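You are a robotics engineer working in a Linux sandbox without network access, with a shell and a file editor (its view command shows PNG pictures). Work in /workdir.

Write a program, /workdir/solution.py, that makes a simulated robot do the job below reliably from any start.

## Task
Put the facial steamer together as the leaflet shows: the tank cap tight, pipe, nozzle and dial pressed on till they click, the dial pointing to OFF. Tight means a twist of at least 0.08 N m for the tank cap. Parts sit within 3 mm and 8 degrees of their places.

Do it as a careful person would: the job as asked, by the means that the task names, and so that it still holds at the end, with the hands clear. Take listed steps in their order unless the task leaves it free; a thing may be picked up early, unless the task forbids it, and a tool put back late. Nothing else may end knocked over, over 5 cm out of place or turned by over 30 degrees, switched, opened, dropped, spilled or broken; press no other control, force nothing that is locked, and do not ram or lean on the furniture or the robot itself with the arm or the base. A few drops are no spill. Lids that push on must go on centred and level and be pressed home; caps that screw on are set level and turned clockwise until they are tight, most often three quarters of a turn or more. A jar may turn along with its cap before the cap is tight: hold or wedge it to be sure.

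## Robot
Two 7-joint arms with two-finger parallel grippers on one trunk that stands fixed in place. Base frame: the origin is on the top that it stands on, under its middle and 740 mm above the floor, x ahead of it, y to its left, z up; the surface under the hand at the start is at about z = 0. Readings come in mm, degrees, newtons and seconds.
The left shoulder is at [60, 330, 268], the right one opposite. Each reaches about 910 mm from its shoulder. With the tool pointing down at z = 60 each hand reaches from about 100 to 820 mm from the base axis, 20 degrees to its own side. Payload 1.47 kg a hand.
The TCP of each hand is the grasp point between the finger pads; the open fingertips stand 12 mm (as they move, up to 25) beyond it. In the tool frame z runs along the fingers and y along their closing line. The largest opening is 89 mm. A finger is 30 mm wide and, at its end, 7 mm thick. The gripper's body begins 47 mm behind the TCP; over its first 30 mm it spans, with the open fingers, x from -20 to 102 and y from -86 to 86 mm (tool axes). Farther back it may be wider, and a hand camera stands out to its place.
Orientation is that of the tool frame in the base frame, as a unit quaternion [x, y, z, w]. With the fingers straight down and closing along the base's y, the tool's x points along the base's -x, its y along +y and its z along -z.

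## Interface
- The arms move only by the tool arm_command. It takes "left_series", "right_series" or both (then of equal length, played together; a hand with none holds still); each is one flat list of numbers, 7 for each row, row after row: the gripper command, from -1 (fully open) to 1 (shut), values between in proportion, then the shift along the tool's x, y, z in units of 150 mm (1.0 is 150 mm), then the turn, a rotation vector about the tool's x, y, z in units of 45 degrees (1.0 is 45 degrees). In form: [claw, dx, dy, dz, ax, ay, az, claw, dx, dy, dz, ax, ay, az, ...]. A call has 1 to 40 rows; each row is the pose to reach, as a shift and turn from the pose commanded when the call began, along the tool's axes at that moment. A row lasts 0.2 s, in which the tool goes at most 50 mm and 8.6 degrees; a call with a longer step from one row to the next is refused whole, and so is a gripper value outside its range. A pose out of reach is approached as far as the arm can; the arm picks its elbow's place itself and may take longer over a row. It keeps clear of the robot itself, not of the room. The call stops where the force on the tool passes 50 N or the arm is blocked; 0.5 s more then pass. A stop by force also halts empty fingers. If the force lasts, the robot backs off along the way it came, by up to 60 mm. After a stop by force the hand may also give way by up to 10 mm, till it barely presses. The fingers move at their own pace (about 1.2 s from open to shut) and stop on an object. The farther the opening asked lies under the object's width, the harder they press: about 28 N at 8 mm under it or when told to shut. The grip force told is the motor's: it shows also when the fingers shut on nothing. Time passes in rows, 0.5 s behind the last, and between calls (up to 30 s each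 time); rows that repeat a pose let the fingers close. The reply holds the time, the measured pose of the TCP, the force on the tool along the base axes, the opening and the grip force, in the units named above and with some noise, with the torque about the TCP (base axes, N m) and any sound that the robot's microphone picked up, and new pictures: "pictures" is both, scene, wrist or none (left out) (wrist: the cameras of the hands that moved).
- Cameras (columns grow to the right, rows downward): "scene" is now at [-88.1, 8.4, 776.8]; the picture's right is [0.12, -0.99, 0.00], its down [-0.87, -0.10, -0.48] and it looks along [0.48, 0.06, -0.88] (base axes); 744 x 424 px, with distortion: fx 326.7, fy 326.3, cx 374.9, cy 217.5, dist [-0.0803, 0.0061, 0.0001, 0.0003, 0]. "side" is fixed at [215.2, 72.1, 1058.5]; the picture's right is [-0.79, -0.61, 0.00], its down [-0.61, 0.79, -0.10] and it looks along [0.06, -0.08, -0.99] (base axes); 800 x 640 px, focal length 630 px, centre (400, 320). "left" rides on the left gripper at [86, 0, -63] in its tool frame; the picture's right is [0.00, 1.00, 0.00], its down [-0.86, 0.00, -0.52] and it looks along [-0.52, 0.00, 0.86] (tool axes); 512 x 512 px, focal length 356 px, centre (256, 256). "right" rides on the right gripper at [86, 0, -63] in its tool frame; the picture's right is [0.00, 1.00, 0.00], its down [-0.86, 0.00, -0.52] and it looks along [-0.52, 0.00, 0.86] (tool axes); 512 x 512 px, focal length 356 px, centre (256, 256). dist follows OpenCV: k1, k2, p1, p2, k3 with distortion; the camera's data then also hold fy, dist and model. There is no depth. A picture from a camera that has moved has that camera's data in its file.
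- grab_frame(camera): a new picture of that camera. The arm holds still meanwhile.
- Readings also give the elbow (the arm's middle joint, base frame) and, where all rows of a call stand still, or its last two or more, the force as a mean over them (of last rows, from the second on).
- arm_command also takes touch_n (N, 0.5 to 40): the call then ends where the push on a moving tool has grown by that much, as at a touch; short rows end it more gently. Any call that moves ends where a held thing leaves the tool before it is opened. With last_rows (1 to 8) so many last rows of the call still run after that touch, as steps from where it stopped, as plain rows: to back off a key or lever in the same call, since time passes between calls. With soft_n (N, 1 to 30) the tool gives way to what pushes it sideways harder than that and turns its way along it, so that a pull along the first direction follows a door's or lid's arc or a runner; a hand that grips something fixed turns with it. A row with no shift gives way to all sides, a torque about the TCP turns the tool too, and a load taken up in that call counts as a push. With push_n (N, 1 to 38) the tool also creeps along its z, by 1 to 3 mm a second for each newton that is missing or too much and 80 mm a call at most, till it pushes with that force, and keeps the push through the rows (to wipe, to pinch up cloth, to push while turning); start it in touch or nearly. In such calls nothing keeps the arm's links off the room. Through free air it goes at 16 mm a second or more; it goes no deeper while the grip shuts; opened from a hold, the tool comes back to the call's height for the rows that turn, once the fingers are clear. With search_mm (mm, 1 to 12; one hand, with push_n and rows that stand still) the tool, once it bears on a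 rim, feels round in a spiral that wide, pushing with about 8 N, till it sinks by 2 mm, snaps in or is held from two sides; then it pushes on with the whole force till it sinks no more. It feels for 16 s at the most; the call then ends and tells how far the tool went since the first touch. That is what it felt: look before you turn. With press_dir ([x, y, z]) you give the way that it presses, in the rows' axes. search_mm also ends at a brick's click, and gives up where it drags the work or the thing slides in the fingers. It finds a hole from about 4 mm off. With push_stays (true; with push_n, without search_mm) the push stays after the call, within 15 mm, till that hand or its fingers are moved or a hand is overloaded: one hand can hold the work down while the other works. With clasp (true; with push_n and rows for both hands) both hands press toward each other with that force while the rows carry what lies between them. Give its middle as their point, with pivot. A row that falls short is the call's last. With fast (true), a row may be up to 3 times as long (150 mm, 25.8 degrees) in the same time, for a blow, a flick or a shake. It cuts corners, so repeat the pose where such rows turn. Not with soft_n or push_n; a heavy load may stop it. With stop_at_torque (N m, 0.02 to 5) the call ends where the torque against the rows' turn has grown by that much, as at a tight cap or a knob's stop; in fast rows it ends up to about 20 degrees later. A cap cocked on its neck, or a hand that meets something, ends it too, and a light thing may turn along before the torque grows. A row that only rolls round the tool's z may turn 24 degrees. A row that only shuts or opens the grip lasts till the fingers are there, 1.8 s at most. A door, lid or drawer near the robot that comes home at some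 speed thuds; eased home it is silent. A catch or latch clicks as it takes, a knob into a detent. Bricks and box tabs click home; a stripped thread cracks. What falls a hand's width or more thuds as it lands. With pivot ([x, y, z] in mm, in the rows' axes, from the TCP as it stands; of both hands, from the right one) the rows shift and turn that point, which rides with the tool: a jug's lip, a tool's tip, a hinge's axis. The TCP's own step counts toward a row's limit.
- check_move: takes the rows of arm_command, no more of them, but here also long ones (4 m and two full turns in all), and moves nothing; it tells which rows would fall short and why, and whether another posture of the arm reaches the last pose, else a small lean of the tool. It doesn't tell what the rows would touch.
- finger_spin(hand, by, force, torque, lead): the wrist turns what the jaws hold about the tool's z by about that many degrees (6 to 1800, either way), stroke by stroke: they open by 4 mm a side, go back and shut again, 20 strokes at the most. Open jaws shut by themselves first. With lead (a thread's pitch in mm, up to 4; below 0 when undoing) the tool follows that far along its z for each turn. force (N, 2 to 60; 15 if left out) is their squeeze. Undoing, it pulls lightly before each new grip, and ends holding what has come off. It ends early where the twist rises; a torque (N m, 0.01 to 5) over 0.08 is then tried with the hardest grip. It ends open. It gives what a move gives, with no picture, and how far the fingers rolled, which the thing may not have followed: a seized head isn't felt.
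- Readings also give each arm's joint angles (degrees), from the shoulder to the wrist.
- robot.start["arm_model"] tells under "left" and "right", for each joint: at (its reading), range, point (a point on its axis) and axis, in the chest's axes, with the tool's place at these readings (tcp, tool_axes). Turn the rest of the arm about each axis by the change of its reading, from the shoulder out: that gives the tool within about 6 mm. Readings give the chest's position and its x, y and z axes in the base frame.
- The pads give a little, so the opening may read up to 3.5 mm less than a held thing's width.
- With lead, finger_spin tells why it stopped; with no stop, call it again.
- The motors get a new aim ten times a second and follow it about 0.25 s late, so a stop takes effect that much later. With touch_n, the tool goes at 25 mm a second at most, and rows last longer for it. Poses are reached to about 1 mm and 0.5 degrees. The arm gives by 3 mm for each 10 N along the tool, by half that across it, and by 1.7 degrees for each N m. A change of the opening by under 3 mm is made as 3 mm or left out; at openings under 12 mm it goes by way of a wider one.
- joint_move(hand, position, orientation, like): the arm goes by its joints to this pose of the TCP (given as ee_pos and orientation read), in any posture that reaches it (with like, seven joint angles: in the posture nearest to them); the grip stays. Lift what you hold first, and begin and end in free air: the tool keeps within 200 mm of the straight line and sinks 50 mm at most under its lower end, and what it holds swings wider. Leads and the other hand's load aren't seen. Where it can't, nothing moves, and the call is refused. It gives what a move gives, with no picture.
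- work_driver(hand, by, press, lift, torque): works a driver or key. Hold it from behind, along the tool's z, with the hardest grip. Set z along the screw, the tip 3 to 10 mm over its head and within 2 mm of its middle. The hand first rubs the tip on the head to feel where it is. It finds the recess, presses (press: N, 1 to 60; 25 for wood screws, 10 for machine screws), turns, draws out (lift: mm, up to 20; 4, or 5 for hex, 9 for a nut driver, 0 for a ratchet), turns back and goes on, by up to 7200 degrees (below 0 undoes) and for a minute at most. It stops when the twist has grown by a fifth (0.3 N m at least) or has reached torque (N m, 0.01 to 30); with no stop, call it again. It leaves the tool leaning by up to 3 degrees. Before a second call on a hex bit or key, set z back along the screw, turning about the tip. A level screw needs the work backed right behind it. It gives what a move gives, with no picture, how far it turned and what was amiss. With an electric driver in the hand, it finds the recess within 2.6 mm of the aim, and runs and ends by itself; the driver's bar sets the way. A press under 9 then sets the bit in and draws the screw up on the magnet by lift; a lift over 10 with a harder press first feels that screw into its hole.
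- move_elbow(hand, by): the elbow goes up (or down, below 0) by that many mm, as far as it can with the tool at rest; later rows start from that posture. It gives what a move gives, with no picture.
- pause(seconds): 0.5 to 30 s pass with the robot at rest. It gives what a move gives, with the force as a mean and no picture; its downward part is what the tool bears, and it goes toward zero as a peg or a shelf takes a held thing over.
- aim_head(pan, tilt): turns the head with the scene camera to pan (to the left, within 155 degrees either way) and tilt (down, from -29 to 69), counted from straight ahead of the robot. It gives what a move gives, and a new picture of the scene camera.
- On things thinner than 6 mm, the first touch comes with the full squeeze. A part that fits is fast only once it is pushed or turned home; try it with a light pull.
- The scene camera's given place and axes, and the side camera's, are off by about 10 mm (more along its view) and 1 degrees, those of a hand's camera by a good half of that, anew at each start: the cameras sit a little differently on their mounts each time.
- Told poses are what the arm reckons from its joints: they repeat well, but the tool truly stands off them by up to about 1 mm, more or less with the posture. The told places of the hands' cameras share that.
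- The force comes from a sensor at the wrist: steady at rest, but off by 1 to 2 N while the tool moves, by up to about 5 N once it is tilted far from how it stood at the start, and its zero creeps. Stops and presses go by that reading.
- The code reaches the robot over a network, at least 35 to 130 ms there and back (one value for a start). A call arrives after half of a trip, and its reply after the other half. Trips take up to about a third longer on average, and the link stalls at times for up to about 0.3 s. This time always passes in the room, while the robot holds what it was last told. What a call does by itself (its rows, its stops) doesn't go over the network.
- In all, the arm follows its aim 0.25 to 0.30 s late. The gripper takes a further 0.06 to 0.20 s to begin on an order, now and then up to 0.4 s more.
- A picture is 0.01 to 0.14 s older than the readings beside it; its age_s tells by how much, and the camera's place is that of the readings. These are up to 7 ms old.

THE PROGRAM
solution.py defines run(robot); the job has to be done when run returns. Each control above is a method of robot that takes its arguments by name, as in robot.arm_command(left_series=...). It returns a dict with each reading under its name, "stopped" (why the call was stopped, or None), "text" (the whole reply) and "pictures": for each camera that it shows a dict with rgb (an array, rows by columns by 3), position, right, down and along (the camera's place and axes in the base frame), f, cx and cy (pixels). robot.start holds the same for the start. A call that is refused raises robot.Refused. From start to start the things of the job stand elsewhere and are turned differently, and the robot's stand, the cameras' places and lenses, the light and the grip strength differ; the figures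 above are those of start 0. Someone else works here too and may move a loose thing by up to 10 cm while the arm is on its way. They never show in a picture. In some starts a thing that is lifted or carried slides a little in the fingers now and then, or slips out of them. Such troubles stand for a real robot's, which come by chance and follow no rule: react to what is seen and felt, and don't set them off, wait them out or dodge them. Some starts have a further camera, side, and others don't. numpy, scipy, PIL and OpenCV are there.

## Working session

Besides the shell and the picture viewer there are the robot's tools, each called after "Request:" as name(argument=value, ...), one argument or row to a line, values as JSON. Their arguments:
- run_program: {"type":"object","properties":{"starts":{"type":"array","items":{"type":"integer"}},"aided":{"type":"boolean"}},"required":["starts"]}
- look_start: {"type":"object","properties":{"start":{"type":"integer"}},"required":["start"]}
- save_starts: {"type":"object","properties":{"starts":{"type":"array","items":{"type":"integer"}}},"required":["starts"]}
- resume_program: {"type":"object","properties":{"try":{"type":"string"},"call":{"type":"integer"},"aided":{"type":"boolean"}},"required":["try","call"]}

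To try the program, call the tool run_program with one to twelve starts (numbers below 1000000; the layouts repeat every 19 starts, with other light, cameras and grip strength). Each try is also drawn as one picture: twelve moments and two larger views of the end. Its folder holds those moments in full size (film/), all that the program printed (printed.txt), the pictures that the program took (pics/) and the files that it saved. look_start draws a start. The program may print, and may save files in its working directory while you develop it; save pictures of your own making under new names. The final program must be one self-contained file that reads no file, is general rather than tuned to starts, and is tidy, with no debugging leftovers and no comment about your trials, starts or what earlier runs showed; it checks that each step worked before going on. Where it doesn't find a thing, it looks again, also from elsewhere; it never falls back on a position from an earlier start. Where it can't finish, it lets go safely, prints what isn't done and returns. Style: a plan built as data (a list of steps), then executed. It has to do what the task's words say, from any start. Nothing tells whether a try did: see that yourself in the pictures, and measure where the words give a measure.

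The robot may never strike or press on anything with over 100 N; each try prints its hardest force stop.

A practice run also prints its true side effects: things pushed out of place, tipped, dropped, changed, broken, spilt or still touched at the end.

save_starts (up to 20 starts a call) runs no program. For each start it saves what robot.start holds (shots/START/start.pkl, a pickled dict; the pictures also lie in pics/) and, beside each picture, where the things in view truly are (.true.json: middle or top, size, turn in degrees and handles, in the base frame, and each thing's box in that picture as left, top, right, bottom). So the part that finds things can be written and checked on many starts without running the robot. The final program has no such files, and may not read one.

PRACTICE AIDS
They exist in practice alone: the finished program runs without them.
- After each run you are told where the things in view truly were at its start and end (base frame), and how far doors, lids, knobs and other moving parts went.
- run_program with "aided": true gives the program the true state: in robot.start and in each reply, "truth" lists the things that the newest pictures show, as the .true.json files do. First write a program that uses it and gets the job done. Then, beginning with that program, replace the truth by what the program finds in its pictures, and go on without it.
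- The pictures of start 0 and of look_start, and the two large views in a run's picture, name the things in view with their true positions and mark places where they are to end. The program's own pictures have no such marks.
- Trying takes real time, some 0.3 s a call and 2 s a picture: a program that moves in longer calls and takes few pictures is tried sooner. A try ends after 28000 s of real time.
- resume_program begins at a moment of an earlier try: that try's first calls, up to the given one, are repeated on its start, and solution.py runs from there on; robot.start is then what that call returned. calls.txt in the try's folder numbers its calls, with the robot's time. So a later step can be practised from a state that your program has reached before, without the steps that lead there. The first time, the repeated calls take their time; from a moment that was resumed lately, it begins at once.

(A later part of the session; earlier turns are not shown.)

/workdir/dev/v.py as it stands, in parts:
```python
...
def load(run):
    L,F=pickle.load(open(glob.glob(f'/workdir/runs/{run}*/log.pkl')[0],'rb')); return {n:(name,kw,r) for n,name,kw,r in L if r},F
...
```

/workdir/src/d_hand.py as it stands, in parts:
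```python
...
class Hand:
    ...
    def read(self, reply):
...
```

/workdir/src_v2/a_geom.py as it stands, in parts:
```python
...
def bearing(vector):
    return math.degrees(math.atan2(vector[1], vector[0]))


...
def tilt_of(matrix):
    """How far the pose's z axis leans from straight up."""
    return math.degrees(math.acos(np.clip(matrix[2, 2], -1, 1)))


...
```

```bash
cd /workdir; cat src/c_vision.py
```

```text
# ----------------------------------------------------------------------------
# Seeing: a thing's edges are projected into a picture and compared with it
# ----------------------------------------------------------------------------

CHANNELS = np.array([(0.33, 0.33, 0.33), (1.5, -2.1, 0.6), (0.3, 0.9, -1.2)], np.float32)  # light, red, yellow
HUES = {"yellow": (0, 0, 1), "green": (0, -1, 0), "blue": (0, -0.5, -0.85), "pink": (0, 1, 0),
        "dark": (-1, 0, 0), "grey": (0, 0, -1)}     # how the channels differ from those of what is round it
SHADES = {"yellow": (0.09, 0.94), "green": (-0.86, 0.29), "blue": (-0.22, -0.52), "pink": (0.47, 0.08),
          "dark": (0, 0), "white": (0, 0)}          # red and yellow as shares of the light
CLEAR_EDGE = 0.035  # the change per pixel, as a share of the brightness
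NOISE_FLOOR = 100   # the least brightness that counts, in units of the picture's noise
DIRECTIONS = 16
SCAN_POINTS = 70


def told_camera(picture):
    camera = np.eye(4)
    camera[:3, :3] = Rotation.from_matrix(np.c_[picture["right"], picture["down"], picture["along"]]).as_matrix()
    camera[:3, 3] = picture["position"]
    return camera


class View:
    """A picture without distortion or colour cast, the pose of its camera, and the scene of the hand that bears it."""

    def __init__(self, picture, camera, white=1.0, own=()):
        self.camera, self.eye, self.own = camera, camera[:3, 3], list(own)
        self.focal = np.array([picture["f"], picture.get("fy", picture["f"])])
        self.centre = np.array([picture["cx"], picture["cy"]]) - 0.5
        rgb = (np.asarray(picture["rgb"]) / white).astype(np.float32)
        if "dist" in picture:
            lens = np.eye(3)
            lens[:2] = np.c_[np.diag(self.focal), self.centre]
            rgb = cv2.undistort(rgb, lens, np.asarray(picture["dist"], float))
        self.colours = cv2.GaussianBlur(rgb @ CHANNELS.T, (0, 0), 0.6)
        self.size = np.array(rgb.shape[1::-1])
        red = self.colours[..., 1]
        self.noise = float(np.median(np.abs(red - cv2.GaussianBlur(red, (0, 0), 1.5))))

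    def depth(self, points):
        return (points - self.eye) @ self.camera[:3, 2]

    def scale(self, point):
        """The size of a pixel at this point."""
        return max(float(self.depth(point)), 60.0) / self.focal[0]

    def project(self, points):
        local = (points - self.eye) @ self.camera[:3, :3]
        return local[..., :2] / np.maximum(local[..., 2:], 1.0) * self.focal + self.centre

    def rays(self, pixels):
        return np.c_[(pixels - self.centre) / self.focal, np.ones(len(pixels))] @ self.camera[:3, :3].T

    def shows(self, pixels, margin=4):
        return ((pixels >= margin) & (pixels < self.size - margin)).all(axis=-1)

    def sample(self, pixels):
        at = [pixels[..., 1], pixels[..., 0]]
        return np.stack([map_coordinates(self.colours[..., k], at, order=1, mode="nearest") for k in range(3)], -1)

    def colour(self, points):
        """The usual colour in each group of points."""
        return np.median(self.sample(self.project(points)), axis=-2)

    def tinted(self, points, tints):
        """Whether each group of points has one of these tints."""
        colour = self.colour(points)
        shade = colour[..., 1:] / (colour[..., :1] + 5)
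        return np.any([np.linalg.norm(shade - SHADES[tint], axis=-1) < 0.25 + 0.35 * math.hypot(*SHADES[tint])
                       for tint in tints], axis=0)


@dataclass
class Outline:
    """The edges of a thing that a view should show."""
    points: np.ndarray      # in the thing's frame
    normals: np.ndarray     # in the picture, away from the side that has the hue
    hues: np.ndarray        # the colour that falls off along the normal; zero where it is not known
    rim: np.ndarray         # whether the edge parts two solids, or one from the background
    trust: np.ndarray
    shown: float            # the share of its edges that are neither hidden nor outside the picture


def outline(view, model, where, others=(), spacing=4.0):
    """The outline of a model at a pose, behind the other things of a scene, with a point every few pixels."""
    scene, step = placed(model, where), spacing * view.scale(where[:3, 3])
    others = [item for item in others if all(item[0] is not solid for solid, _ in model)]
    pieces = []
    for solid, frame in scene:
        along, direction = solid.lines(apply(inverse(frame), view.eye), step)
        pieces.append((apply(frame, along), apply(frame, along + 0.1 * direction),
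                       np.full(len(along), solid.trust), np.full(len(along), solid.smooth)))
    points, ahead, trust, smooth = map(np.concatenate, zip(*pieces))
    pixels, depth = view.project(points), view.depth(points)
    normals = (view.project(ahead) - pixels)[:, ::-1] * (1, -1)
    normals /= np.linalg.norm(normals, axis=1, keepdims=True) + 1e-9
    depths, tints = (found.reshape(3, -1) for found in
                     cast(scene, view.eye, view.rays(np.vstack([pixels, pixels - normals, pixels + normals]))))
    rim, hues, flip = tints[1] != tints[2], np.zeros((len(points), 3)), np.zeros(len(points), bool)
    facing = (depths[0] > depth - 1.0) & (rim | ~smooth)
    keep = facing & view.shows(pixels) & (cast(others, view.eye, view.rays(pixels))[0] > depth - 1.0)
    for tint, hue in reversed(HUES.items()):
        tinted = rim & (tints[1:] == tint).any(axis=0)
        hues[tinted], flip[tinted] = hue, tints[2, tinted] == tint
    normals[flip] *= -1
    return Outline(apply(inverse(where), points[keep]), normals[keep], hues[keep], rim[keep], trust[keep],
                   keep.sum() / max(facing.sum(), 1))


def edge_strength(fall, hues):
    """How strongly a fall of colour across an edge speaks for it."""
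    plain = np.linalg.norm(fall, axis=-1)
    return np.where(hues.any(axis=-1), np.maximum(0.15 * plain + (fall * hues).sum(axis=-1), 0), plain)


def find_edges(view, shape, where, reach):
    """For each point of an outline, how far along its normal the picture has an edge, and how clear it is."""
    pixels = view.project(apply(where, shape.points))
    steps = np.arange(-reach - 1.5, reach + 1.6, 0.5)
    across = pixels[:, None] + steps[:, None] * shape.normals[:, None]
    along = shape.normals[:, None, ::-1] * (1, -1)
    profile = sum(view.sample(across + shift * along) for shift in (-1.2, 0, 1.2)) / 3
    light = np.maximum(profile[..., :1].mean(axis=1, keepdims=True) + 20, NOISE_FLOOR * view.noise)
    fall = (profile[:, :-4] - profile[:, 4:]) / (2 * light)
    beyond = profile[:, -3:].mean(axis=1, keepdims=True)
    fall[..., 1:] -= fall[..., :1] * beyond[..., 1:] / (beyond[..., :1] + 5)  # a shadow changes no hue
    strength = edge_strength(fall, shape.hues[:, None])
    before, middle, after = strength[:, :-2], strength[:, 1:-1], strength[:, 2:]
    peaks = np.where((middle >= before) & (middle > after), middle, 0)
    pick = np.arange(len(pixels)), (peaks * np.exp(-(steps[3:-3] / reach) ** 2)).argmax(axis=1)
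    bend = np.minimum(before[pick] - 2 * middle[pick] + after[pick], -1e-9)
    offsets = steps[3:-3][pick[1]] + np.clip(0.25 * (before[pick] - after[pick]) / bend, -0.25, 0.25)
    return offsets, np.tanh(peaks[pick] / CLEAR_EDGE) ** 2


class Match:
    """The edges that one view shows of a thing, as lines on which the points of its outline should lie."""

    def __init__(self, view, model, where, others=(), reach=3.0):
        self.view, self.shape = view, outline(view, model, where, [*others, *view.own])
        offsets, clearness = find_edges(view, self.shape, where, reach)
        self.lines = self.across(where) + offsets
        self.weights = clearness * self.shape.trust * np.where(self.shape.rim, 1.0, 0.5)
        self.hits = clearness * (np.abs(offsets) < 0.7 + 0.3 / self.shape.trust / view.scale(where[:3, 3]))

    def across(self, where):
        return (self.view.project(apply(where, self.shape.points)) * self.shape.normals).sum(axis=1)

    def misfit(self, where, scatter):
        """Residuals in units of their scatter, with the far ones played down."""
        error = (self.across(where) - self.lines) / scatter
        return np.sqrt(self.weights * np.log1p(error ** 2)) * np.sign(error)

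    def support(self):
        """The share of the outline, and of its rim above all, that has a clear edge close by."""
        counts = self.shape.trust * np.where(self.shape.rim, 1.0, 0.15)
        return float(counts @ self.hits / (counts.sum() + 1e-6))

    def evidence(self):
        """Grows with each edge that is found and falls with each that is not; tells look-alikes apart."""
        return float(self.shape.trust @ (self.hits - 0.4))


@dataclass
class Sighting:
    pose: np.ndarray
    support: float
    shown: float
    evidence: float


def nudged(where, change):
    """The pose after a shift and a turn about its origin, both along the base axes."""
    return pose(where[:3, 3] + change[:3], change[3:]) @ pose(-where[:3, 3]) @ where


def refine(views, model, guess, others, slack, reach=4.0):
    """The pose near guess that fits the views best; slack tells how unsure each of its six measures is."""
    slack = np.array(slack, float)
    spread = np.diag(slack)[:, slack > 0]
    change, where = np.zeros(spread.shape[1]), guess

    def residuals(trial, matches, scatter):
        moved = nudged(guess, spread @ trial)
        return np.concatenate([match.misfit(moved, scatter) for match in matches] + [trial])

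    for pixels in (reach, reach, (reach + 2) / 2, 2.0):
        matches = [Match(view, model, where, others, pixels) for view in views]
        change = least_squares(residuals, change, args=(matches, pixels / 4), max_nfev=8).x
        where = nudged(guess, spread @ change)
    matches = [Match(view, model, where, others) for view in views]
    shown = np.array([match.shape.shown for match in matches])
    support = shown @ [match.support() for match in matches] / (shown.sum() + 1e-6)
    return Sighting(where, float(support), float(shown.max()), sum(match.evidence() for match in matches))


class EdgeMaps:
    """A shrunken picture's answer to edges of each direction and hue that lie within a pixel of each place."""

    def __init__(self, view, shrink):
        self.view, self.shrink = view, shrink
        small = cv2.resize(view.colours, None, fx=1 / shrink, fy=1 / shrink, interpolation=cv2.INTER_AREA)
        light = np.maximum(small[..., :1], 0) + 20
        relative = np.dstack([np.log(light), small[..., 1:] / light])
        self.slopes = [cv2.Sobel(relative, cv2.CV_32F, *order, scale=1 / 8) for order in ((1, 0), (0, 1))]
        self.maps = {}

    def answer(self, hue, direction):
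        if (hue, direction) not in self.maps:
            cos, sin, _ = heading(direction * 360 / DIRECTIONS).astype(np.float32)
            (x, y), colour = self.slopes, np.array(hue, np.float32)
            along = sin * x - cos * y
            strength = (edge_strength(-cos * x - sin * y, colour)
                        - (edge_strength(along, colour) + edge_strength(-along, colour)) / 2)
            answer = cv2.dilate(np.tanh(np.maximum(strength, 0) / (2 * CLEAR_EDGE)), np.ones((3, 3)))
            self.maps[hue, direction] = np.pad(answer, 1)
        return self.maps[hue, direction]

    def score(self, shape, rest, spots):
        """The mean answer to a sample of the outline's points, with the thing on each of the spots."""
        counts = np.cumsum(np.sqrt(shape.trust) * np.where(shape.rim, 1.0, 0.3))
        sample = np.searchsorted(counts, (np.arange(SCAN_POINTS) + 0.5) / SCAN_POINTS * counts[-1])
        limit = np.array(self.slopes[0].shape[1::-1]) + 1
        pixels = self.view.project(apply(rest, shape.points[sample])[:, None] + spots)
        cells = np.clip((pixels + 0.5) / self.shrink + 1, 0, limit).astype(int)
        total = sum(self.answer(tuple(hue), round(bearing(normal) * DIRECTIONS / 360) % DIRECTIONS)[at[:, 1], at[:, 0]]
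                    for at, normal, hue in zip(cells, shape.normals[sample], shape.hues[sample]))
        return total / SCAN_POINTS * shape.shown


def turns(rest, sweep, step, arm):
    """A rest turned through a sweep of yaws, so finely that a point at arm's length moves by little over a step."""
    count = max(1, math.ceil(sweep / math.degrees(1.5 * step / arm)))
    return [spun(sweep * ((k + 0.5) / count - 0.5)) @ rest for k in range(count)]


def scan(view, thing, rests, spots, step, count=3):
    """The few likeliest poses of a thing that has one of the rests on one of the spots."""
    spots = spots[view.shows(view.project(spots)) & (view.depth(spots) > 60)]
    if not len(spots):
        return []
    scale = view.scale(np.median(spots, axis=0))
    maps = EdgeMaps(view, max(1.0, step / scale / 2))
    spacing = max(3.0, (thing.radius + thing.height / 3) / scale / 6)
    tiles = np.unique(spots[:, :2] // (0.3 * scale * view.focal[0]), axis=0, return_inverse=True)[1].ravel()
    scores = np.zeros((len(rests), len(spots)))
    for tile, (row, rest) in product(range(tiles.max() + 1), enumerate(rests)):
        members = tiles == tile
        shape = outline(view, thing.model, shifted(rest, spots[members].mean(axis=0)), spacing=spacing)
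        if shape.shown > 0.4:
            scores[row, members] = maps.score(shape, rest, spots[members])
    found = []
    while len(found) < count and scores.max() > 0.25:
        row, column = np.unravel_index(scores.argmax(), scores.shape)
        found.append(shifted(rests[row], spots[column]))
        similar = [alike(rests[row], rest, math.inf, 40) for rest in rests]
        scores[np.ix_(similar, np.linalg.norm(spots - spots[column], axis=1) < 4 * step)] = 0
    return found


def solve_mount(shots, mount):
    """Where a camera sits on its wrist, from views of the body at rest.

    Each shot holds a view, the wrist's pose and the body's pose as that view alone gave it.
    Returns the mount, the body's pose and the least support that any view gives them.
    """
    spread = np.array([8, 8, 8, 0.8, 0.8, 0.8, 50, 50, 20])
    views, wrists, poses = zip(*shots)
    last = poses[-1]

    def unpack(change):
        x, y, yaw = (change * spread)[6:]
        return (mount @ pose(*(change * spread)[:6].reshape(2, 3)),
                upright(last[0, 3] + x, last[1, 3] + y, 0, bearing(last[:, 0]) + yaw))

    def seen_as(change):
        seat, body = unpack(change)
        return [view.camera @ inverse(wrist @ seat) @ body for view, wrist in zip(views, wrists)]

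    def residuals(change, matches, scatter):
        return np.concatenate([m.misfit(where, scatter) for m, where in zip(matches, seen_as(change))] + [change])

    change = np.zeros(len(spread))
    for pixels, scatter in ((3, 8.0), (4, 1.0), (2, 0.5), (2, 0.4)):
        matches = [Match(view, BODY.model, where, reach=pixels) for view, where in zip(views, poses)]
        change = least_squares(residuals, change, args=(matches, scatter), max_nfev=15).x
        poses = seen_as(change)
    return (*unpack(change), min(Match(view, BODY.model, where).support() for view, where in zip(views, poses)))


def read_mark(view, dial):
    """The dial's pose, turned so that the dark line on its top lies along its -x; None if the line is not plain."""
    top = dial @ pose(UP * DIAL.height)
    rim = apply(top, circle(DIAL.radius - 2, 0, 4)[0])
    rays = rim - view.eye
    steep = -rays[:, 2] > 0.5 * np.linalg.norm(rays, axis=1)
    if not (steep & view.shows(view.project(rim)) & (cast(view.own, view.eye, rays)[0] > 0.99)).all():
        return None

    def levels(frame, points):
        return np.log(np.maximum(view.sample(view.project(apply(frame, points))) @ (1.0, 0.4, 0.0), 0) + 10)

    angles, radii, offsets = np.arange(0, 360, 2.0), np.arange(2.5, 9.6, 0.5), np.arange(-3, 3.1, 0.25)
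    round_top = levels(top, [[-heading(angle) * radius for radius in radii[3:]] for angle in angles]).mean(axis=1)
    dip = np.minimum(np.roll(round_top, 14), np.roll(round_top, -14)) - round_top
    if dip.max() < 0.12:
        return None
    yaw = angles[dip.argmax()]
    strip = levels(top @ spun(yaw), [[(-radius, -offset, 0) for offset in offsets] for radius in radii])
    dark = np.linspace(strip[:, 0], strip[:, -1], len(offsets)).T - strip
    weights = np.maximum(dark - dark.max(axis=1, keepdims=True) / 3, 1e-6)
    slope = np.polyfit(radii, weights @ offsets / weights.sum(axis=1), 1)[0]
    return dial @ spun(yaw + math.degrees(math.atan(slope)))
```

```bash
cd /workdir; cat dev/build.py dev/wrap.py dev/h_drop.py dev/ed.py; cat dev/p.sh; cat dev/st.py; ls; ls dev
```

```text
"""build.py final | [until=N] [resume=RUN:step.action[:call]] [hook=file]"""
import sys,glob,pickle,ast
src=''.join(open(f).read() for f in sorted(glob.glob('/workdir/src/*.py')))
o=dict(a.split('=') for a in sys.argv[1:] if '=' in a)
if 'final' not in sys.argv:
    res=None
    if 'resume' in o:
        run,ij,*c=o['resume'].split(':'); i,j=map(int,ij.split('.'))
        st=pickle.load(open(glob.glob(f'/workdir/runs/{run}*/states.pkl')[0],'rb'))
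        k=[k for k in st if k[:2]==(i,j) and (not c or k[2]==int(c[0]))][0]; res=(k[2],i,j,st[k]); print('resume at call',k[2])
    src+='\n_RESUME=%r\n_UNTIL=%d\n_PAD=%d\n_HOOK=None\n'%(res,int(o.get('until',99)),int(o.get('pad',0)))+open('/workdir/dev/wrap.py').read()
    if 'hook' in o: src+=open(o['hook']).read()
ast.parse(src); open('/workdir/solution.py','w').write(src)
print(len(src.splitlines()),'lines')


# ---- DEV WRAPPER ----
import sys as _sys, pickle as _pk, time as _time, traceback as _tb
np.set_printoptions(precision=1, suppress=True, linewidth=220)
_NAMES={'steamer leaflet':LEAFLET,'steamer body':BODY,'charcoal filter':FILTER,'water tank':TANK,'tank cap':CAP,'steam pipe':PIPE,'aroma basket':BASKET,'aroma wick':WICK,'swivel nozzle':NOZZLE,'dial knob':DIAL}
_BY={t.name:t for t in _NAMES.values()}
_TRUTH={}; _LOG=[]; _FITS=[]; _STATES={}; _P=[None]
def _tpose(t):
    p=upright(t['centre'][0],t['centre'][1],t['foot_top_z'][0],t['yaw'])
    return p@pose((0,9,0)) if 'nozzle' in t['name'] else p
def _who(skip=2):
    f=_sys._getframe(skip); o=[]
    while f and f.f_code.co_name not in('run','_run'):
        n=f.f_code.co_name
        if not n.startswith(('_','<')) and n not in('play','call','carry_out','attempt') and [n]!=o[-1:]: o.append(n)
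        f=f.f_back
    return '>'.join(reversed(o))
class _Proxy:
    def __init__(s,robot): s.r=robot; s.n=_RESUME[0] if _RESUME else 0; s.start=robot.start; s.Refused=robot.Refused; s.keep('start',{},robot.start); s.bench=None
    def keep(s,name,kw,rep):
        for t in rep.get('truth') or []:
            if t['name'] in _NAMES: _TRUTH[_NAMES[t['name']]]=t
        r=dict(rep); r['pictures']={k:{**p,'rgb':cv2.imencode('.png',np.asarray(p['rgb']),[16,1])[1]} for k,p in (rep.get('pictures') or {}).items()}
        _LOG.append((s.n,name,kw,r))
    def __getattr__(s,name):
        def call(**kw):
            try: rep=getattr(s.r,name)(**kw)
            except s.Refused as e:
                print('   REFUSED',name,_who(),str(e)[:200]); _LOG.append((s.n,name,kw,None)); raise
            s.n+=1
            s.keep(name,kw,rep)
            if name=='check_move':
                if 'short' in rep['text']: print('   check',_who()[-40:],rep['text'][:130])
                elif not _STATES.get('okay'): _STATES['okay']=1; print('   check ok text:',rep['text'][:200])
                return rep
            side=next((k[:-7] for k in kw if k.endswith('_series')),kw.get('camera',kw.get('hand')))
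            if side in('left','right'):
                T=pose(rep[side+'_ee_pos'],Rotation.from_quat(rep[side+'_orientation']).as_rotvec(degrees=True))
                extra=[l[:130] for l in rep['text'].split('\n') if not l.startswith(('left','right','chest','head','t:'))]
                if kw.get('pictures'): print('%d LOOK %s %s %s'%(s.n,side[0],_who(),T[:3,3]))
                else: print('%d t%.0f %s %s %s yaw%.0f j7 %.0f F%s T%s w%.1f'%(s.n,rep['t'],side[0],_who(),T[:3,3],yaw_of(T),rep[side+'_joint angles'][6],np.array(rep.get(side+'_mean force',rep[side+'_force'])),rep[side+'_ft_torque'],rep[side+'_width']),{k:v for k,v in kw.items() if k in('push_n','search_mm')} or '',extra or '')
            else: print(s.n,name,kw)
            return rep
        return call
_refine=refine
def _err(th,p):
    if th not in _TRUTH: return ''
    t=_TRUTH[th]
    if t['tilt']>3: return 'mid err%s TILT%d/%d'%((apply(p,th.middle)-t['centre']),t['tilt'],tilt_of(p))
    g=_tpose(t); return 'err%s'%(p-g)[:3,3]+(' %.1f'%wrap(bearing(p[:,0])-bearing(g[:,0])) if th.period or th is DIAL else '')
def refine(views,model,guess,others,slack,reach=4.0):
    r=_refine(views,model,guess,others,slack,reach)
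    th=next((t for t in (*_NAMES.values(),TRAY,LEAFLET) if t.model is model),BODY if model[0][0] is BODY.model[0][0] else None)
    who=_who().split('>')[-3:]
    print('      fit %s %s %.2f/%.2f e%.0f at%s moved%s %s'%(th.name if th else 'stack','>'.join(who),r.support,r.shown,r.evidence,r.pose[:3,3],(r.pose-guess)[:3,3],_err(th,r.pose)))
    _FITS.append((_P[0].n,th and th.name,who,[v.camera for v in views],guess,slack,reach,r.pose,r.support,r.shown,_TRUTH.get(th),_P[0].bench.hand.white))
    return r
_see_held=see_held
def see_held(bench,view):
    h=bench.hand; a=h.carried(); _see_held(bench,view); b=h.carried()
    print('      held',h.load.part.name,'before',_err(h.load.part,a),'after',_err(h.load.part,b),'SLIDE %.1f'%(a-b)[2,3] if abs((a-b)[2,3])>.1 else '')
    _FITS.append((_P[0].n,h.load.part.name,['held'],[view.camera],a,None,None,b,0,0,_TRUTH.get(h.load.part),h.white))
_pick=pick
def pick(bench,part,grip,girth,rest):
    t=bench.loose[part]@grip; h=bench.hand
    print('   PICK',part.name,h.side,'polar',h.polar(t),'stretch %.0f'%h.stretch(t),'leeway %.0f'%bench.leeway(t),'tilt %.0f->%.0f'%(tilt_of(bench.loose[part]),tilt_of(rest)),'purchase',purchase(part,grip),'cpu %.0f'%_time.process_time())
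    return _pick(bench,part,grip,girth,rest)
_solve=solve_mount
def solve_mount(shots,mount):
    m,b,s=_solve(shots,mount); d=inverse(mount)@m
    print('   MOUNT',d[:3,3],turn_of(d).round(2).tolist(),'support %.2f'%s,'body err',(b-_tpose(_TRUTH[BODY]))[:2,3] if BODY in _TRUTH else b[:2,3])
    return m,b,s
_mark=read_mark
def read_mark(view,dial):
    m=_mark(view,dial)
    print('      mark',m if m is None else 'dial yaw %.1f'%bearing(m[:,0]),'true',_TRUTH.get(DIAL,{}).get('yaw'))
    return m
def _plain(v):
    if isinstance(v,Thing): return ('thing',v.name)
    if isinstance(v,Hand): return ('hand',v.side)
    if isinstance(v,Box): return ('box',[v.low.tolist(),v.high.tolist()])
    if isinstance(v,Load): return ('load',[_plain(x) for x in vars(v).values()])
    if isinstance(v,np.ndarray): return ('array',v.tolist())
    if isinstance(v,dict): return ('dict',[(_plain(k),_plain(x)) for k,x in v.items()])
    if isinstance(v,(list,set)): return (type(v).__name__,[_plain(x) for x in v])
    return ('raw',v.item() if isinstance(v,np.generic) else v)
def _unplain(v,b):
    k,x=v
    return {'thing':lambda:_BY[x],'hand':lambda:b.hands[x=='right'],'array':lambda:np.array(x),'dict':lambda:{_unplain(p,b):_unplain(q,b) for p,q in x},'list':lambda:[_unplain(p,b) for p in x],'set':lambda:{_unplain(p,b) for p in x},'raw':lambda:x,'box':lambda:Box(*x),'load':lambda:Load(*[_unplain(p,b) for p in x])}[k]()
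def _state(b): return [{k:_plain(v) for k,v in vars(o).items() if k not in('robot','hands')} for o in (b,*b.hands)]
def _restore(b,st):
    for o,d in zip((b,*b.hands),st):
        for k,v in d.items(): setattr(o,k,_unplain(v,b))
_init=Bench.__init__
def _init2(b,robot):
    _init(b,robot); robot.bench=b
    if _RESUME: _restore(b,_RESUME[3])
Bench.__init__=_init2
def _traced(i,j,f):
    def _g(bench,part):
        _STATES[i,j,_P[0].n]=_state(bench)
        print('== step %d.%d %s %s (call %d, cpu %.0f)'%(i,j,f.__name__,part.name,_P[0].n,_time.process_time()))
        if _TRUTH.get(part): print('      truth',_TRUTH[part]['centre'],_TRUTH[part]['yaw'],_TRUTH[part]['tilt'],_TRUTH[part]['foot_top_z'])
        return f(bench,part)
    return _g
PLAN[:]=[Step(s.aim,s.part,tuple(_traced(i,j,f) for j,f in enumerate(s.actions) if not _RESUME or (i,j)>=_RESUME[1:3])) for i,s in enumerate(PLAN) if (not _RESUME or i>=_RESUME[1]) and i<=_UNTIL]
_run=run
def run(robot):
    _P[0]=p=_Proxy(robot)
    try:
        if _HOOK: _HOOK(p)
        else: _run(p)
    except Exception: print(_tb.format_exc()[-1500:])
    finally:
        _pk.dump((_LOG,_FITS),open('log.pkl','wb')); _pk.dump(_STATES,open('states.pkl','wb'))
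        print('END calls',p.n,'cpu %.0f'%_time.process_time())
        if _PAD: print(' '*2600)
        if _PAD: print('TROUBLES',_TROUBLES)
_TROUBLES=[]
def _tinit(self,*a):
    Exception.__init__(self,*a); _TROUBLES.append((_P[0].n,a[0])); print('!! TROUBLE',a[0])
Trouble.__init__=_tinit

def _HOOK(p):
    b=Bench(p); find_body(b,None)
    try: find_parts(b,None)
    except Trouble: pass
    rng=np.random.default_rng(int(abs(p.start['left_ee_pos'][0])*10))
    for part in (FILTER,TANK,CAP,DIAL,PIPE,BASKET,WICK,NOZZLE):
        try:
            b.loose={q:_tpose(_TRUTH[q]) for q in PARTS if q in _TRUTH and _TRUTH[q]['tilt']<3}
            if part not in b.loose: print('DROP skip',part.name,_TRUTH.get(part)); continue
            take(b,part); h=b.hand
            home,_=seat_approach(b,part).cheapest(seated(b,part,inverse(h.held)))
            if home is None: home=seated(b,part,inverse(h.held))[0]
            top=shifted(h.tool,UP*(min(295,160+h.hang())-h.tool[2,3])); goal=shifted(home,UP*(top[2,3]-home[2,3]))
            u=rng.uniform(-.6,.8)
            if u>0: h.move(top); rows=h.route(h.aim,goal); k=int(u*len(rows))
            else: rows=h.route(h.aim,top); k=int(-u/.6*len(rows))
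            rows=rows+rows[-1:]*3
            ser=np.array(h.series(rows)[h.side+'_series']).reshape(-1,7); h.opening=part.width+FINGER_ROOM
            ser[max(k-1,0):,0]=1-2*h.opening/FULL_OPENING
            h.part=None; rep=p.arm_command(**{h.side+'_series':ser.ravel().tolist()}); h.read(rep); h.aim=h.tool
            at=(rows[k]@h.held)[:3,3]; p.pause(seconds=4)
            b.overlook(at*(1,1,0),LOOKOUT); p.grab_frame(camera='scene')
            t=_TRUTH[part]; print('DROP',part.name,'from',at,'->',t['centre'],'yaw',t['yaw'],'tilt',t['tilt'],t['foot_top_z'],'dist %.0f'%np.linalg.norm(at[:2]-t['centre'][:2]))
            c=np.array(t['centre'])
            for z,w in ((LOOKOUT,60),(200,0),(200,-70)):
                b.overlook(c,z,w)
        except Trouble as e:
            b.hand.part=None; b.hand.set_opening(60); b.hand.rise(280)
    for q in PARTS: t=_TRUTH[q]; print('FINAL',q.name,t['centre'],t['yaw'],t['tilt'],t['foot_top_z'])
def sub(f,a,b):
    f='/workdir/src/'+next(n for n in __import__('os').listdir('/workdir/src') if n.startswith(f)) if len(f)==1 else f
    s=open(f).read(); assert s.count(a)==1,(f,s.count(a),a); open(f,'w').write(s.replace(a,b))
#!/bin/bash
# p.sh RUN_startN
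grep -v "scan_part\|^ *$" /workdir/runs/$1/printed.txt | cut -c1-${W:-190}
# offline bench from a saved state
exec(open('/workdir/dev/v.py').read())
def unplain(v,b):
    k,x=v
    return {'thing':lambda:BY[x],'hand':lambda:b.hands[x=='right'],'array':lambda:np.array(x),'dict':lambda:{unplain(p,b):unplain(q,b) for p,q in x},'list':lambda:[unplain(p,b) for p in x],'set':lambda:{unplain(p,b) for p in x},'raw':lambda:x,'box':lambda:Box(*x),'load':lambda:Load(*[unplain(p,b) for p in x])}[k]()
def bench_at(run,i,j,call=None):
    st=pickle.load(open(glob.glob(f'/workdir/runs/{run}*/states.pkl')[0],'rb'))
    k=[k for k in st if isinstance(k,tuple) and k[:2]==(i,j) and (call is None or k[2]==call)][0]
    b=Bench.__new__(Bench); b.hands=[Hand.__new__(Hand),Hand.__new__(Hand)]
    for o,d in zip((b,*b.hands),st[k]):
        for kk,v in d.items(): setattr(o,kk,unplain(v,b))
    return b
def why(ap,tool):
    h=ap.hand; w,s=h.wrist_angle(tool),h.stretch(tool)
    if abs(w)>WRIST_LIMIT: return 'wrist'
    if not 100<s<640: return 's%.0f'%s
    r=ap.relief.room(apply(tool,ap.skin))
    if not r: return 'room'
    l=ap.bench.leeway(tool)
    if l<=0: return 'l%.0f'%l
    return '%.0f/%.0f'%(ap.cost(tool),r)
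dev
pics
runs
shots
solution.py
src
src_v1
src_v2
start0
a.png
b.png
build.py
c.png
cal0.pkl
cal1.pkl
col.pkl
crop.py
e1.py
e10.py
e11.py
e12.py
e13.py
e2.py
e3.py
e4.py
e5.py
e6.py
e7.py
e8.py
e9.py
ed.py
elb.py
f.py
geo1.py
geo2.py
geo3.py
geo4.py
geo5.py
geo6.py
geo7.py
h_drop.py
h_pole.py
h_reach.py
h_room.py
lib.py
m0.png
m1.png
m2.png
mkset.py
mont.py
moves.py
nz.py
old_f_work.py
old_g_plan.py
p.sh
s1.txt
s2.txt
set.pkl
shape.py
st.py
t1.py
t10.py
t11.py
t12.py
t13.py
t2.py
t3.py
t4.py
t5.py
t6.py
t7.py
t8.py
t9.py
tab.py
v.py
vz.py
wrap.py
```

```bash
cd /workdir; cat dev/v.py | head -40; cat dev/nz.py; ls runs | tail -30; cat > dev/t14.py <<'E'
exec(open('/workdir/dev/v.py').read())
import glob,pickle
for d in sorted(glob.glob('/workdir/runs/03[01]_*')+glob.glob('/workdir/runs/02[6-9]_*')):
    try: LOG,FITS=pickle.load(open(d+'/log.pkl','rb'))
    except Exception as e: continue
    for f in FITS:
        if 'see_aim' in f[2] and f[1] in('nozzle','dial'):
            t=f[10]
            print(d[-12:],f[0],f[1],'tilt %.1f'%tilt_of(f[7]),'yaw %.1f'%bearing(f[7][:,0]),'sup %.2f %.2f'%(f[8],f[9]),'true tilt',t and t['tilt'],t and t['yaw'],t and t['foot_top_z'], 'z %.1f'%f[7][2,3])
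E
python dev/t14.py
```

```text
import sys, pickle, time, json, glob
for f in sorted(glob.glob('/workdir/src/[a-%s]_*.py'%globals().get('UPTO','z'))): exec(open(f).read())
np.set_printoptions(precision=1, suppress=True, linewidth=200)
NAMES={'steamer leaflet':LEAFLET,'steamer body':BODY,'charcoal filter':FILTER,'water tank':TANK,'tank cap':CAP,'steam pipe':PIPE,'aroma basket':BASKET,'aroma wick':WICK,'swivel nozzle':NOZZLE,'dial knob':DIAL,'left steamer tray':TRAY,'right steamer tray':TRAY}
BY={t.name:t for t in NAMES.values()}
def true_pose(t):
    p=upright(t['centre'][0],t['centre'][1],t['foot_top_z'][0],t['yaw'])
    if 'nozzle' in t['name']: p=p@pose((0,9,0))
    return p
def rgb_of(view): return np.clip(view.colours@np.linalg.inv(CHANNELS.T),0,255)
def tool_of(rep,side):
    T=np.eye(4); T[:3,:3]=Rotation.from_quat(rep[side+'_orientation']).as_matrix(); T[:3,3]=rep[side+'_ee_pos']; return T
def own(rep,side): return placed(fingers(rep[side+'_width']),tool_of(rep,side))
def load(run):
    L,F=pickle.load(open(glob.glob(f'/workdir/runs/{run}*/log.pkl')[0],'rb')); return {n:(name,kw,r) for n,name,kw,r in L if r},F
def pic_of(rep):
    p=dict(next(iter(rep['pictures'].values()))); p['rgb']=cv2.imdecode(p['rgb'],1); return p
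def view_of(L,n,cam,white=1.0):
    rep=L[n][2]; side=next(iter(rep['pictures'])); return View(pic_of(rep),cam,white,own(rep,side) if side!='scene' else ())
def crop(v,model,where,others=(),size=260,half=None,dots=True,gamma=.7):
    u=v.project(apply(where,skin_of(model,5))); c=(u.min(0)+u.max(0))/2; half=half or (u.max(0)-u.min(0)).max()*.62
    S=size/2/half; M=np.array([[-S,0,size/2+S*c[0]],[0,-S,size/2+S*c[1]]])
    im=cv2.warpAffine(np.clip(255*(rgb_of(v)[:,:,::-1]/255)**gamma,0,255).astype(np.uint8),M,(size,size),flags=cv2.INTER_CUBIC)
    if dots:
        m=Match(v,model,where,others)
        for q,h,r in zip(v.project(apply(where,m.shape.points))@M[:,:2].T+M[:,2],m.hits,m.shape.rim):
            cv2.circle(im,tuple(int(x) for x in np.round(q)),1,((0,255,0) if r else (255,255,0)) if h>.5 else ((0,0,255) if r else (255,0,255)),-1)
    return im
def sheet(ims,cols,f='/workdir/dev/a.png'):
    ims=ims+[ims[0]*0]*(-len(ims)%cols); cv2.imwrite(f,np.vstack([np.hstack(ims[k:k+cols]) for k in range(0,len(ims),cols)]))
def label(im,t): cv2.putText(im,t,(3,12),0,.42,(0,0,0),3); cv2.putText(im,t,(3,12),0,.42,(0,255,255),1); return im
def dataset(): return pickle.load(open('/workdir/dev/set.pkl','rb'))
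def view_d(d):
    p=dict(d['pic']); p['rgb']=cv2.imdecode(p['rgb'],1); return View(p,d['cam'],d['white'],placed(fingers(d['width']),d['tool']))
TN={t.name:k for k,t in NAMES.items()}
import glob,re,sys
for r in sorted(glob.glob('runs/03[01]_*')):
    t=open(r+'/printed.txt').read()
    if '== step 9.0' not in t: continue
    s=t[t.index('== step 9.0'):]; s=s[:s.index('== step 10.0')] if '== step 10.0' in s else s
    out=[]
    for l in s.splitlines():
        m=re.match(r'\d+ t\d+ \w (\S+) \[ *(\S+) +(\S+) +([\d.]+) *\].*F\[ *(\S+) +(\S+) +([-\d.]+) *\]',l)
        if m and re.search(r'insert>|press_home>(push|feel)',m[1]):
            out.append('%s%.1f/%.0f%s'%('|' if 'feel' in m[1] else '',float(m[4]),float(m[7]),'*' if 'snap' in l else ''))
    print(r[5:],' '.join(out))
025_start11
025_start14
025_start2
026_start0
027_start0
028_start1
028_start10
028_start11
028_start15
028_start4
028_start9
029_start11
030_start0
030_start1
030_start10
030_start11
031_start12
031_start13
031_start15
031_start16
031_start17
031_start3
031_start4
031_start5
031_start6
031_start7
031_start8
031_start9
032_start17
033_start15
s/030_start0 414 nozzle tilt 0.2 yaw -78.4 sup 0.86 1.00 true tilt 0 -78.0 [140.0, 214.0] z 139.2
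s/030_start0 461 dial tilt 0.9 yaw -78.1 sup 0.94 1.00 true tilt 0 -79.0 [46.0, 63.0] z 45.9
s/030_start0 478 dial tilt 1.5 yaw -78.2 sup 0.91 1.00 true tilt 0 -79.0 [45.0, 62.0] z 44.7
s/030_start1 393 nozzle tilt 0.5 yaw -112.4 sup 0.85 1.00 true tilt 0 -112.0 [139.0, 214.0] z 138.5
s/030_start1 439 dial tilt 0.8 yaw -112.6 sup 0.95 1.00 true tilt 0 -111.0 [46.0, 63.0] z 45.8
s/030_start1 457 dial tilt 1.0 yaw -112.7 sup 0.91 1.00 true tilt 0 -111.0 [45.0, 62.0] z 44.6
/030_start10 335 nozzle tilt 0.7 yaw -112.3 sup 0.82 1.00 true tilt 0 -112.0 [139.0, 214.0] z 138.2
/030_start10 376 dial tilt 0.9 yaw -112.3 sup 0.91 1.00 true tilt 0 -113.0 [46.0, 63.0] z 45.3
/030_start10 395 dial tilt 1.4 yaw -112.4 sup 0.91 1.00 true tilt 0 -113.0 [45.0, 62.0] z 43.9
/030_start11 310 nozzle tilt 4.7 yaw -101.3 sup 0.88 1.00 true tilt 6 -101.0 [138.0, 218.0] z 141.0
/030_start11 353 dial tilt 0.6 yaw -101.7 sup 0.95 1.00 true tilt 0 -102.0 [46.0, 63.0] z 45.9
/030_start11 370 dial tilt 0.6 yaw -101.7 sup 0.95 1.00 true tilt 0 -102.0 [45.0, 62.0] z 44.8
/031_start12 334 nozzle tilt 2.3 yaw -105.2 sup 0.83 1.00 true tilt 1 -105.0 [137.0, 211.0] z 135.6
/031_start12 376 dial tilt 1.0 yaw -105.7 sup 0.95 1.00 true tilt 0 -106.0 [46.0, 63.0] z 45.8
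/031_start12 392 dial tilt 1.0 yaw -105.6 sup 0.94 1.00 true tilt 0 -106.0 [45.0, 62.0] z 44.5
/031_start13 325 nozzle tilt 0.6 yaw -110.1 sup 0.87 1.00 true tilt 0 -110.0 [139.0, 214.0] z 137.6
/031_start13 370 dial tilt 1.2 yaw -110.7 sup 0.92 1.00 true tilt 0 -111.0 [46.0, 63.0] z 45.1
/031_start13 387 dial tilt 1.3 yaw -110.7 sup 0.89 1.00 true tilt 0 -111.0 [45.0, 62.0] z 44.0
/031_start15 377 nozzle tilt 4.5 yaw -85.9 sup 0.85 1.00 true tilt 6 -87.0 [138.0, 218.0] z 139.2
/031_start15 462 dial tilt 0.7 yaw -88.0 sup 0.95 1.00 true tilt 0 -89.0 [46.0, 63.0] z 45.2
/031_start15 479 dial tilt 0.7 yaw -88.0 sup 0.94 0.95 true tilt 0 -89.0 [45.0, 62.0] z 43.6
/031_start16 429 nozzle tilt 3.1 yaw -91.5 sup 0.83 1.00 true tilt 3 -92.0 [140.0, 217.0] z 140.7
/031_start16 474 dial tilt 0.7 yaw -92.1 sup 0.95 1.00 true tilt 0 -90.0 [46.0, 63.0] z 44.8
/031_start16 489 dial tilt 0.7 yaw -92.2 sup 0.94 1.00 true tilt 0 -90.0 [45.0, 62.0] z 43.8
/031_start17 356 nozzle tilt 2.9 yaw -87.9 sup 0.82 1.00 true tilt 0 -89.0 [137.0, 212.0] z 136.2
/031_start17 396 dial tilt 0.9 yaw -89.5 sup 0.92 1.00 true tilt 0 -89.0 [46.0, 63.0] z 46.2
s/031_start3 804 nozzle tilt 7.8 yaw -89.4 sup 0.82 1.00 true tilt 8 -89.0 [136.0, 218.0] z 139.9
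s/031_start3 929 nozzle tilt 7.2 yaw -90.1 sup 0.79 1.00 true tilt 7 -90.0 [137.0, 218.0] z 140.0
s/031_start3 975 dial tilt 0.5 yaw -90.5 sup 0.96 1.00 true tilt 0 -93.0 [46.0, 63.0] z 45.9
s/031_start3 993 dial tilt 0.7 yaw -90.7 sup 0.95 1.00 true tilt 0 -94.0 [45.0, 62.0] z 44.6
s/031_start4 339 nozzle tilt 4.0 yaw -108.1 sup 0.34 1.00 true tilt 10 -112.0 [135.0, 218.0] z 139.0
s/031_start4 342 nozzle tilt 10.6 yaw -112.2 sup 0.85 1.00 true tilt 10 -112.0 [135.0, 218.0] z 141.0
s/031_start4 475 nozzle tilt 5.2 yaw -113.1 sup 0.88 1.00 true tilt 6 -113.0 [130.0, 210.0] z 134.0
s/031_start5 338 nozzle tilt 2.0 yaw -87.9 sup 0.85 1.00 true tilt 0 -88.0 [137.0, 211.0] z 136.2
s/031_start5 381 dial tilt 0.5 yaw -88.4 sup 0.92 1.00 true tilt 0 -89.0 [46.0, 63.0] z 46.0
s/031_start5 396 dial tilt 0.3 yaw -88.6 sup 0.90 1.00 true tilt 0 -90.0 [45.0, 62.0] z 45.0
s/031_start6 339 nozzle tilt 0.7 yaw -106.1 sup 0.80 1.00 true tilt 1 -106.0 [140.0, 215.0] z 138.4
s/031_start6 383 dial tilt 0.9 yaw -107.0 sup 0.87 0.86 true tilt 0 -107.0 [45.0, 62.0] z 44.3
s/031_start6 399 dial tilt 0.9 yaw -106.9 sup 0.91 1.00 true tilt 0 -107.0 [45.0, 62.0] z 44.4
s/031_start7 357 nozzle tilt 3.0 yaw -110.5 sup 0.82 1.00 true tilt 0 -112.0 [139.0, 213.0] z 138.3
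s/031_start7 405 dial tilt 0.7 yaw -111.6 sup 0.92 1.00 true tilt 0 -112.0 [46.0, 63.0] z 45.6
s/031_start7 423 dial tilt 0.6 yaw -111.8 sup 0.95 1.00 true tilt 0 -111.0 [45.0, 62.0] z 44.3
s/031_start8 337 nozzle tilt 2.5 yaw -99.2 sup 0.86 1.00 true tilt 0 -100.0 [137.0, 211.0] z 136.9
s/031_start8 383 dial tilt 0.8 yaw -100.2 sup 0.92 1.00 true tilt 0 -100.0 [46.0, 63.0] z 45.7
s/031_start8 399 dial tilt 1.1 yaw -100.3 sup 0.94 1.00 true tilt 0 -100.0 [45.0, 62.0] z 44.2
s/031_start9 381 nozzle tilt 0.5 yaw -96.6 sup 0.92 1.00 true tilt 1 -96.0 [139.0, 214.0] z 138.8
s/031_start9 423 dial tilt 0.6 yaw -97.0 sup 0.95 1.00 true tilt 0 -96.0 [46.0, 63.0] z 45.7
s/031_start9 441 dial tilt 0.7 yaw -96.9 sup 0.94 1.00 true tilt 0 -96.0 [45.0, 62.0] z 44.6
```

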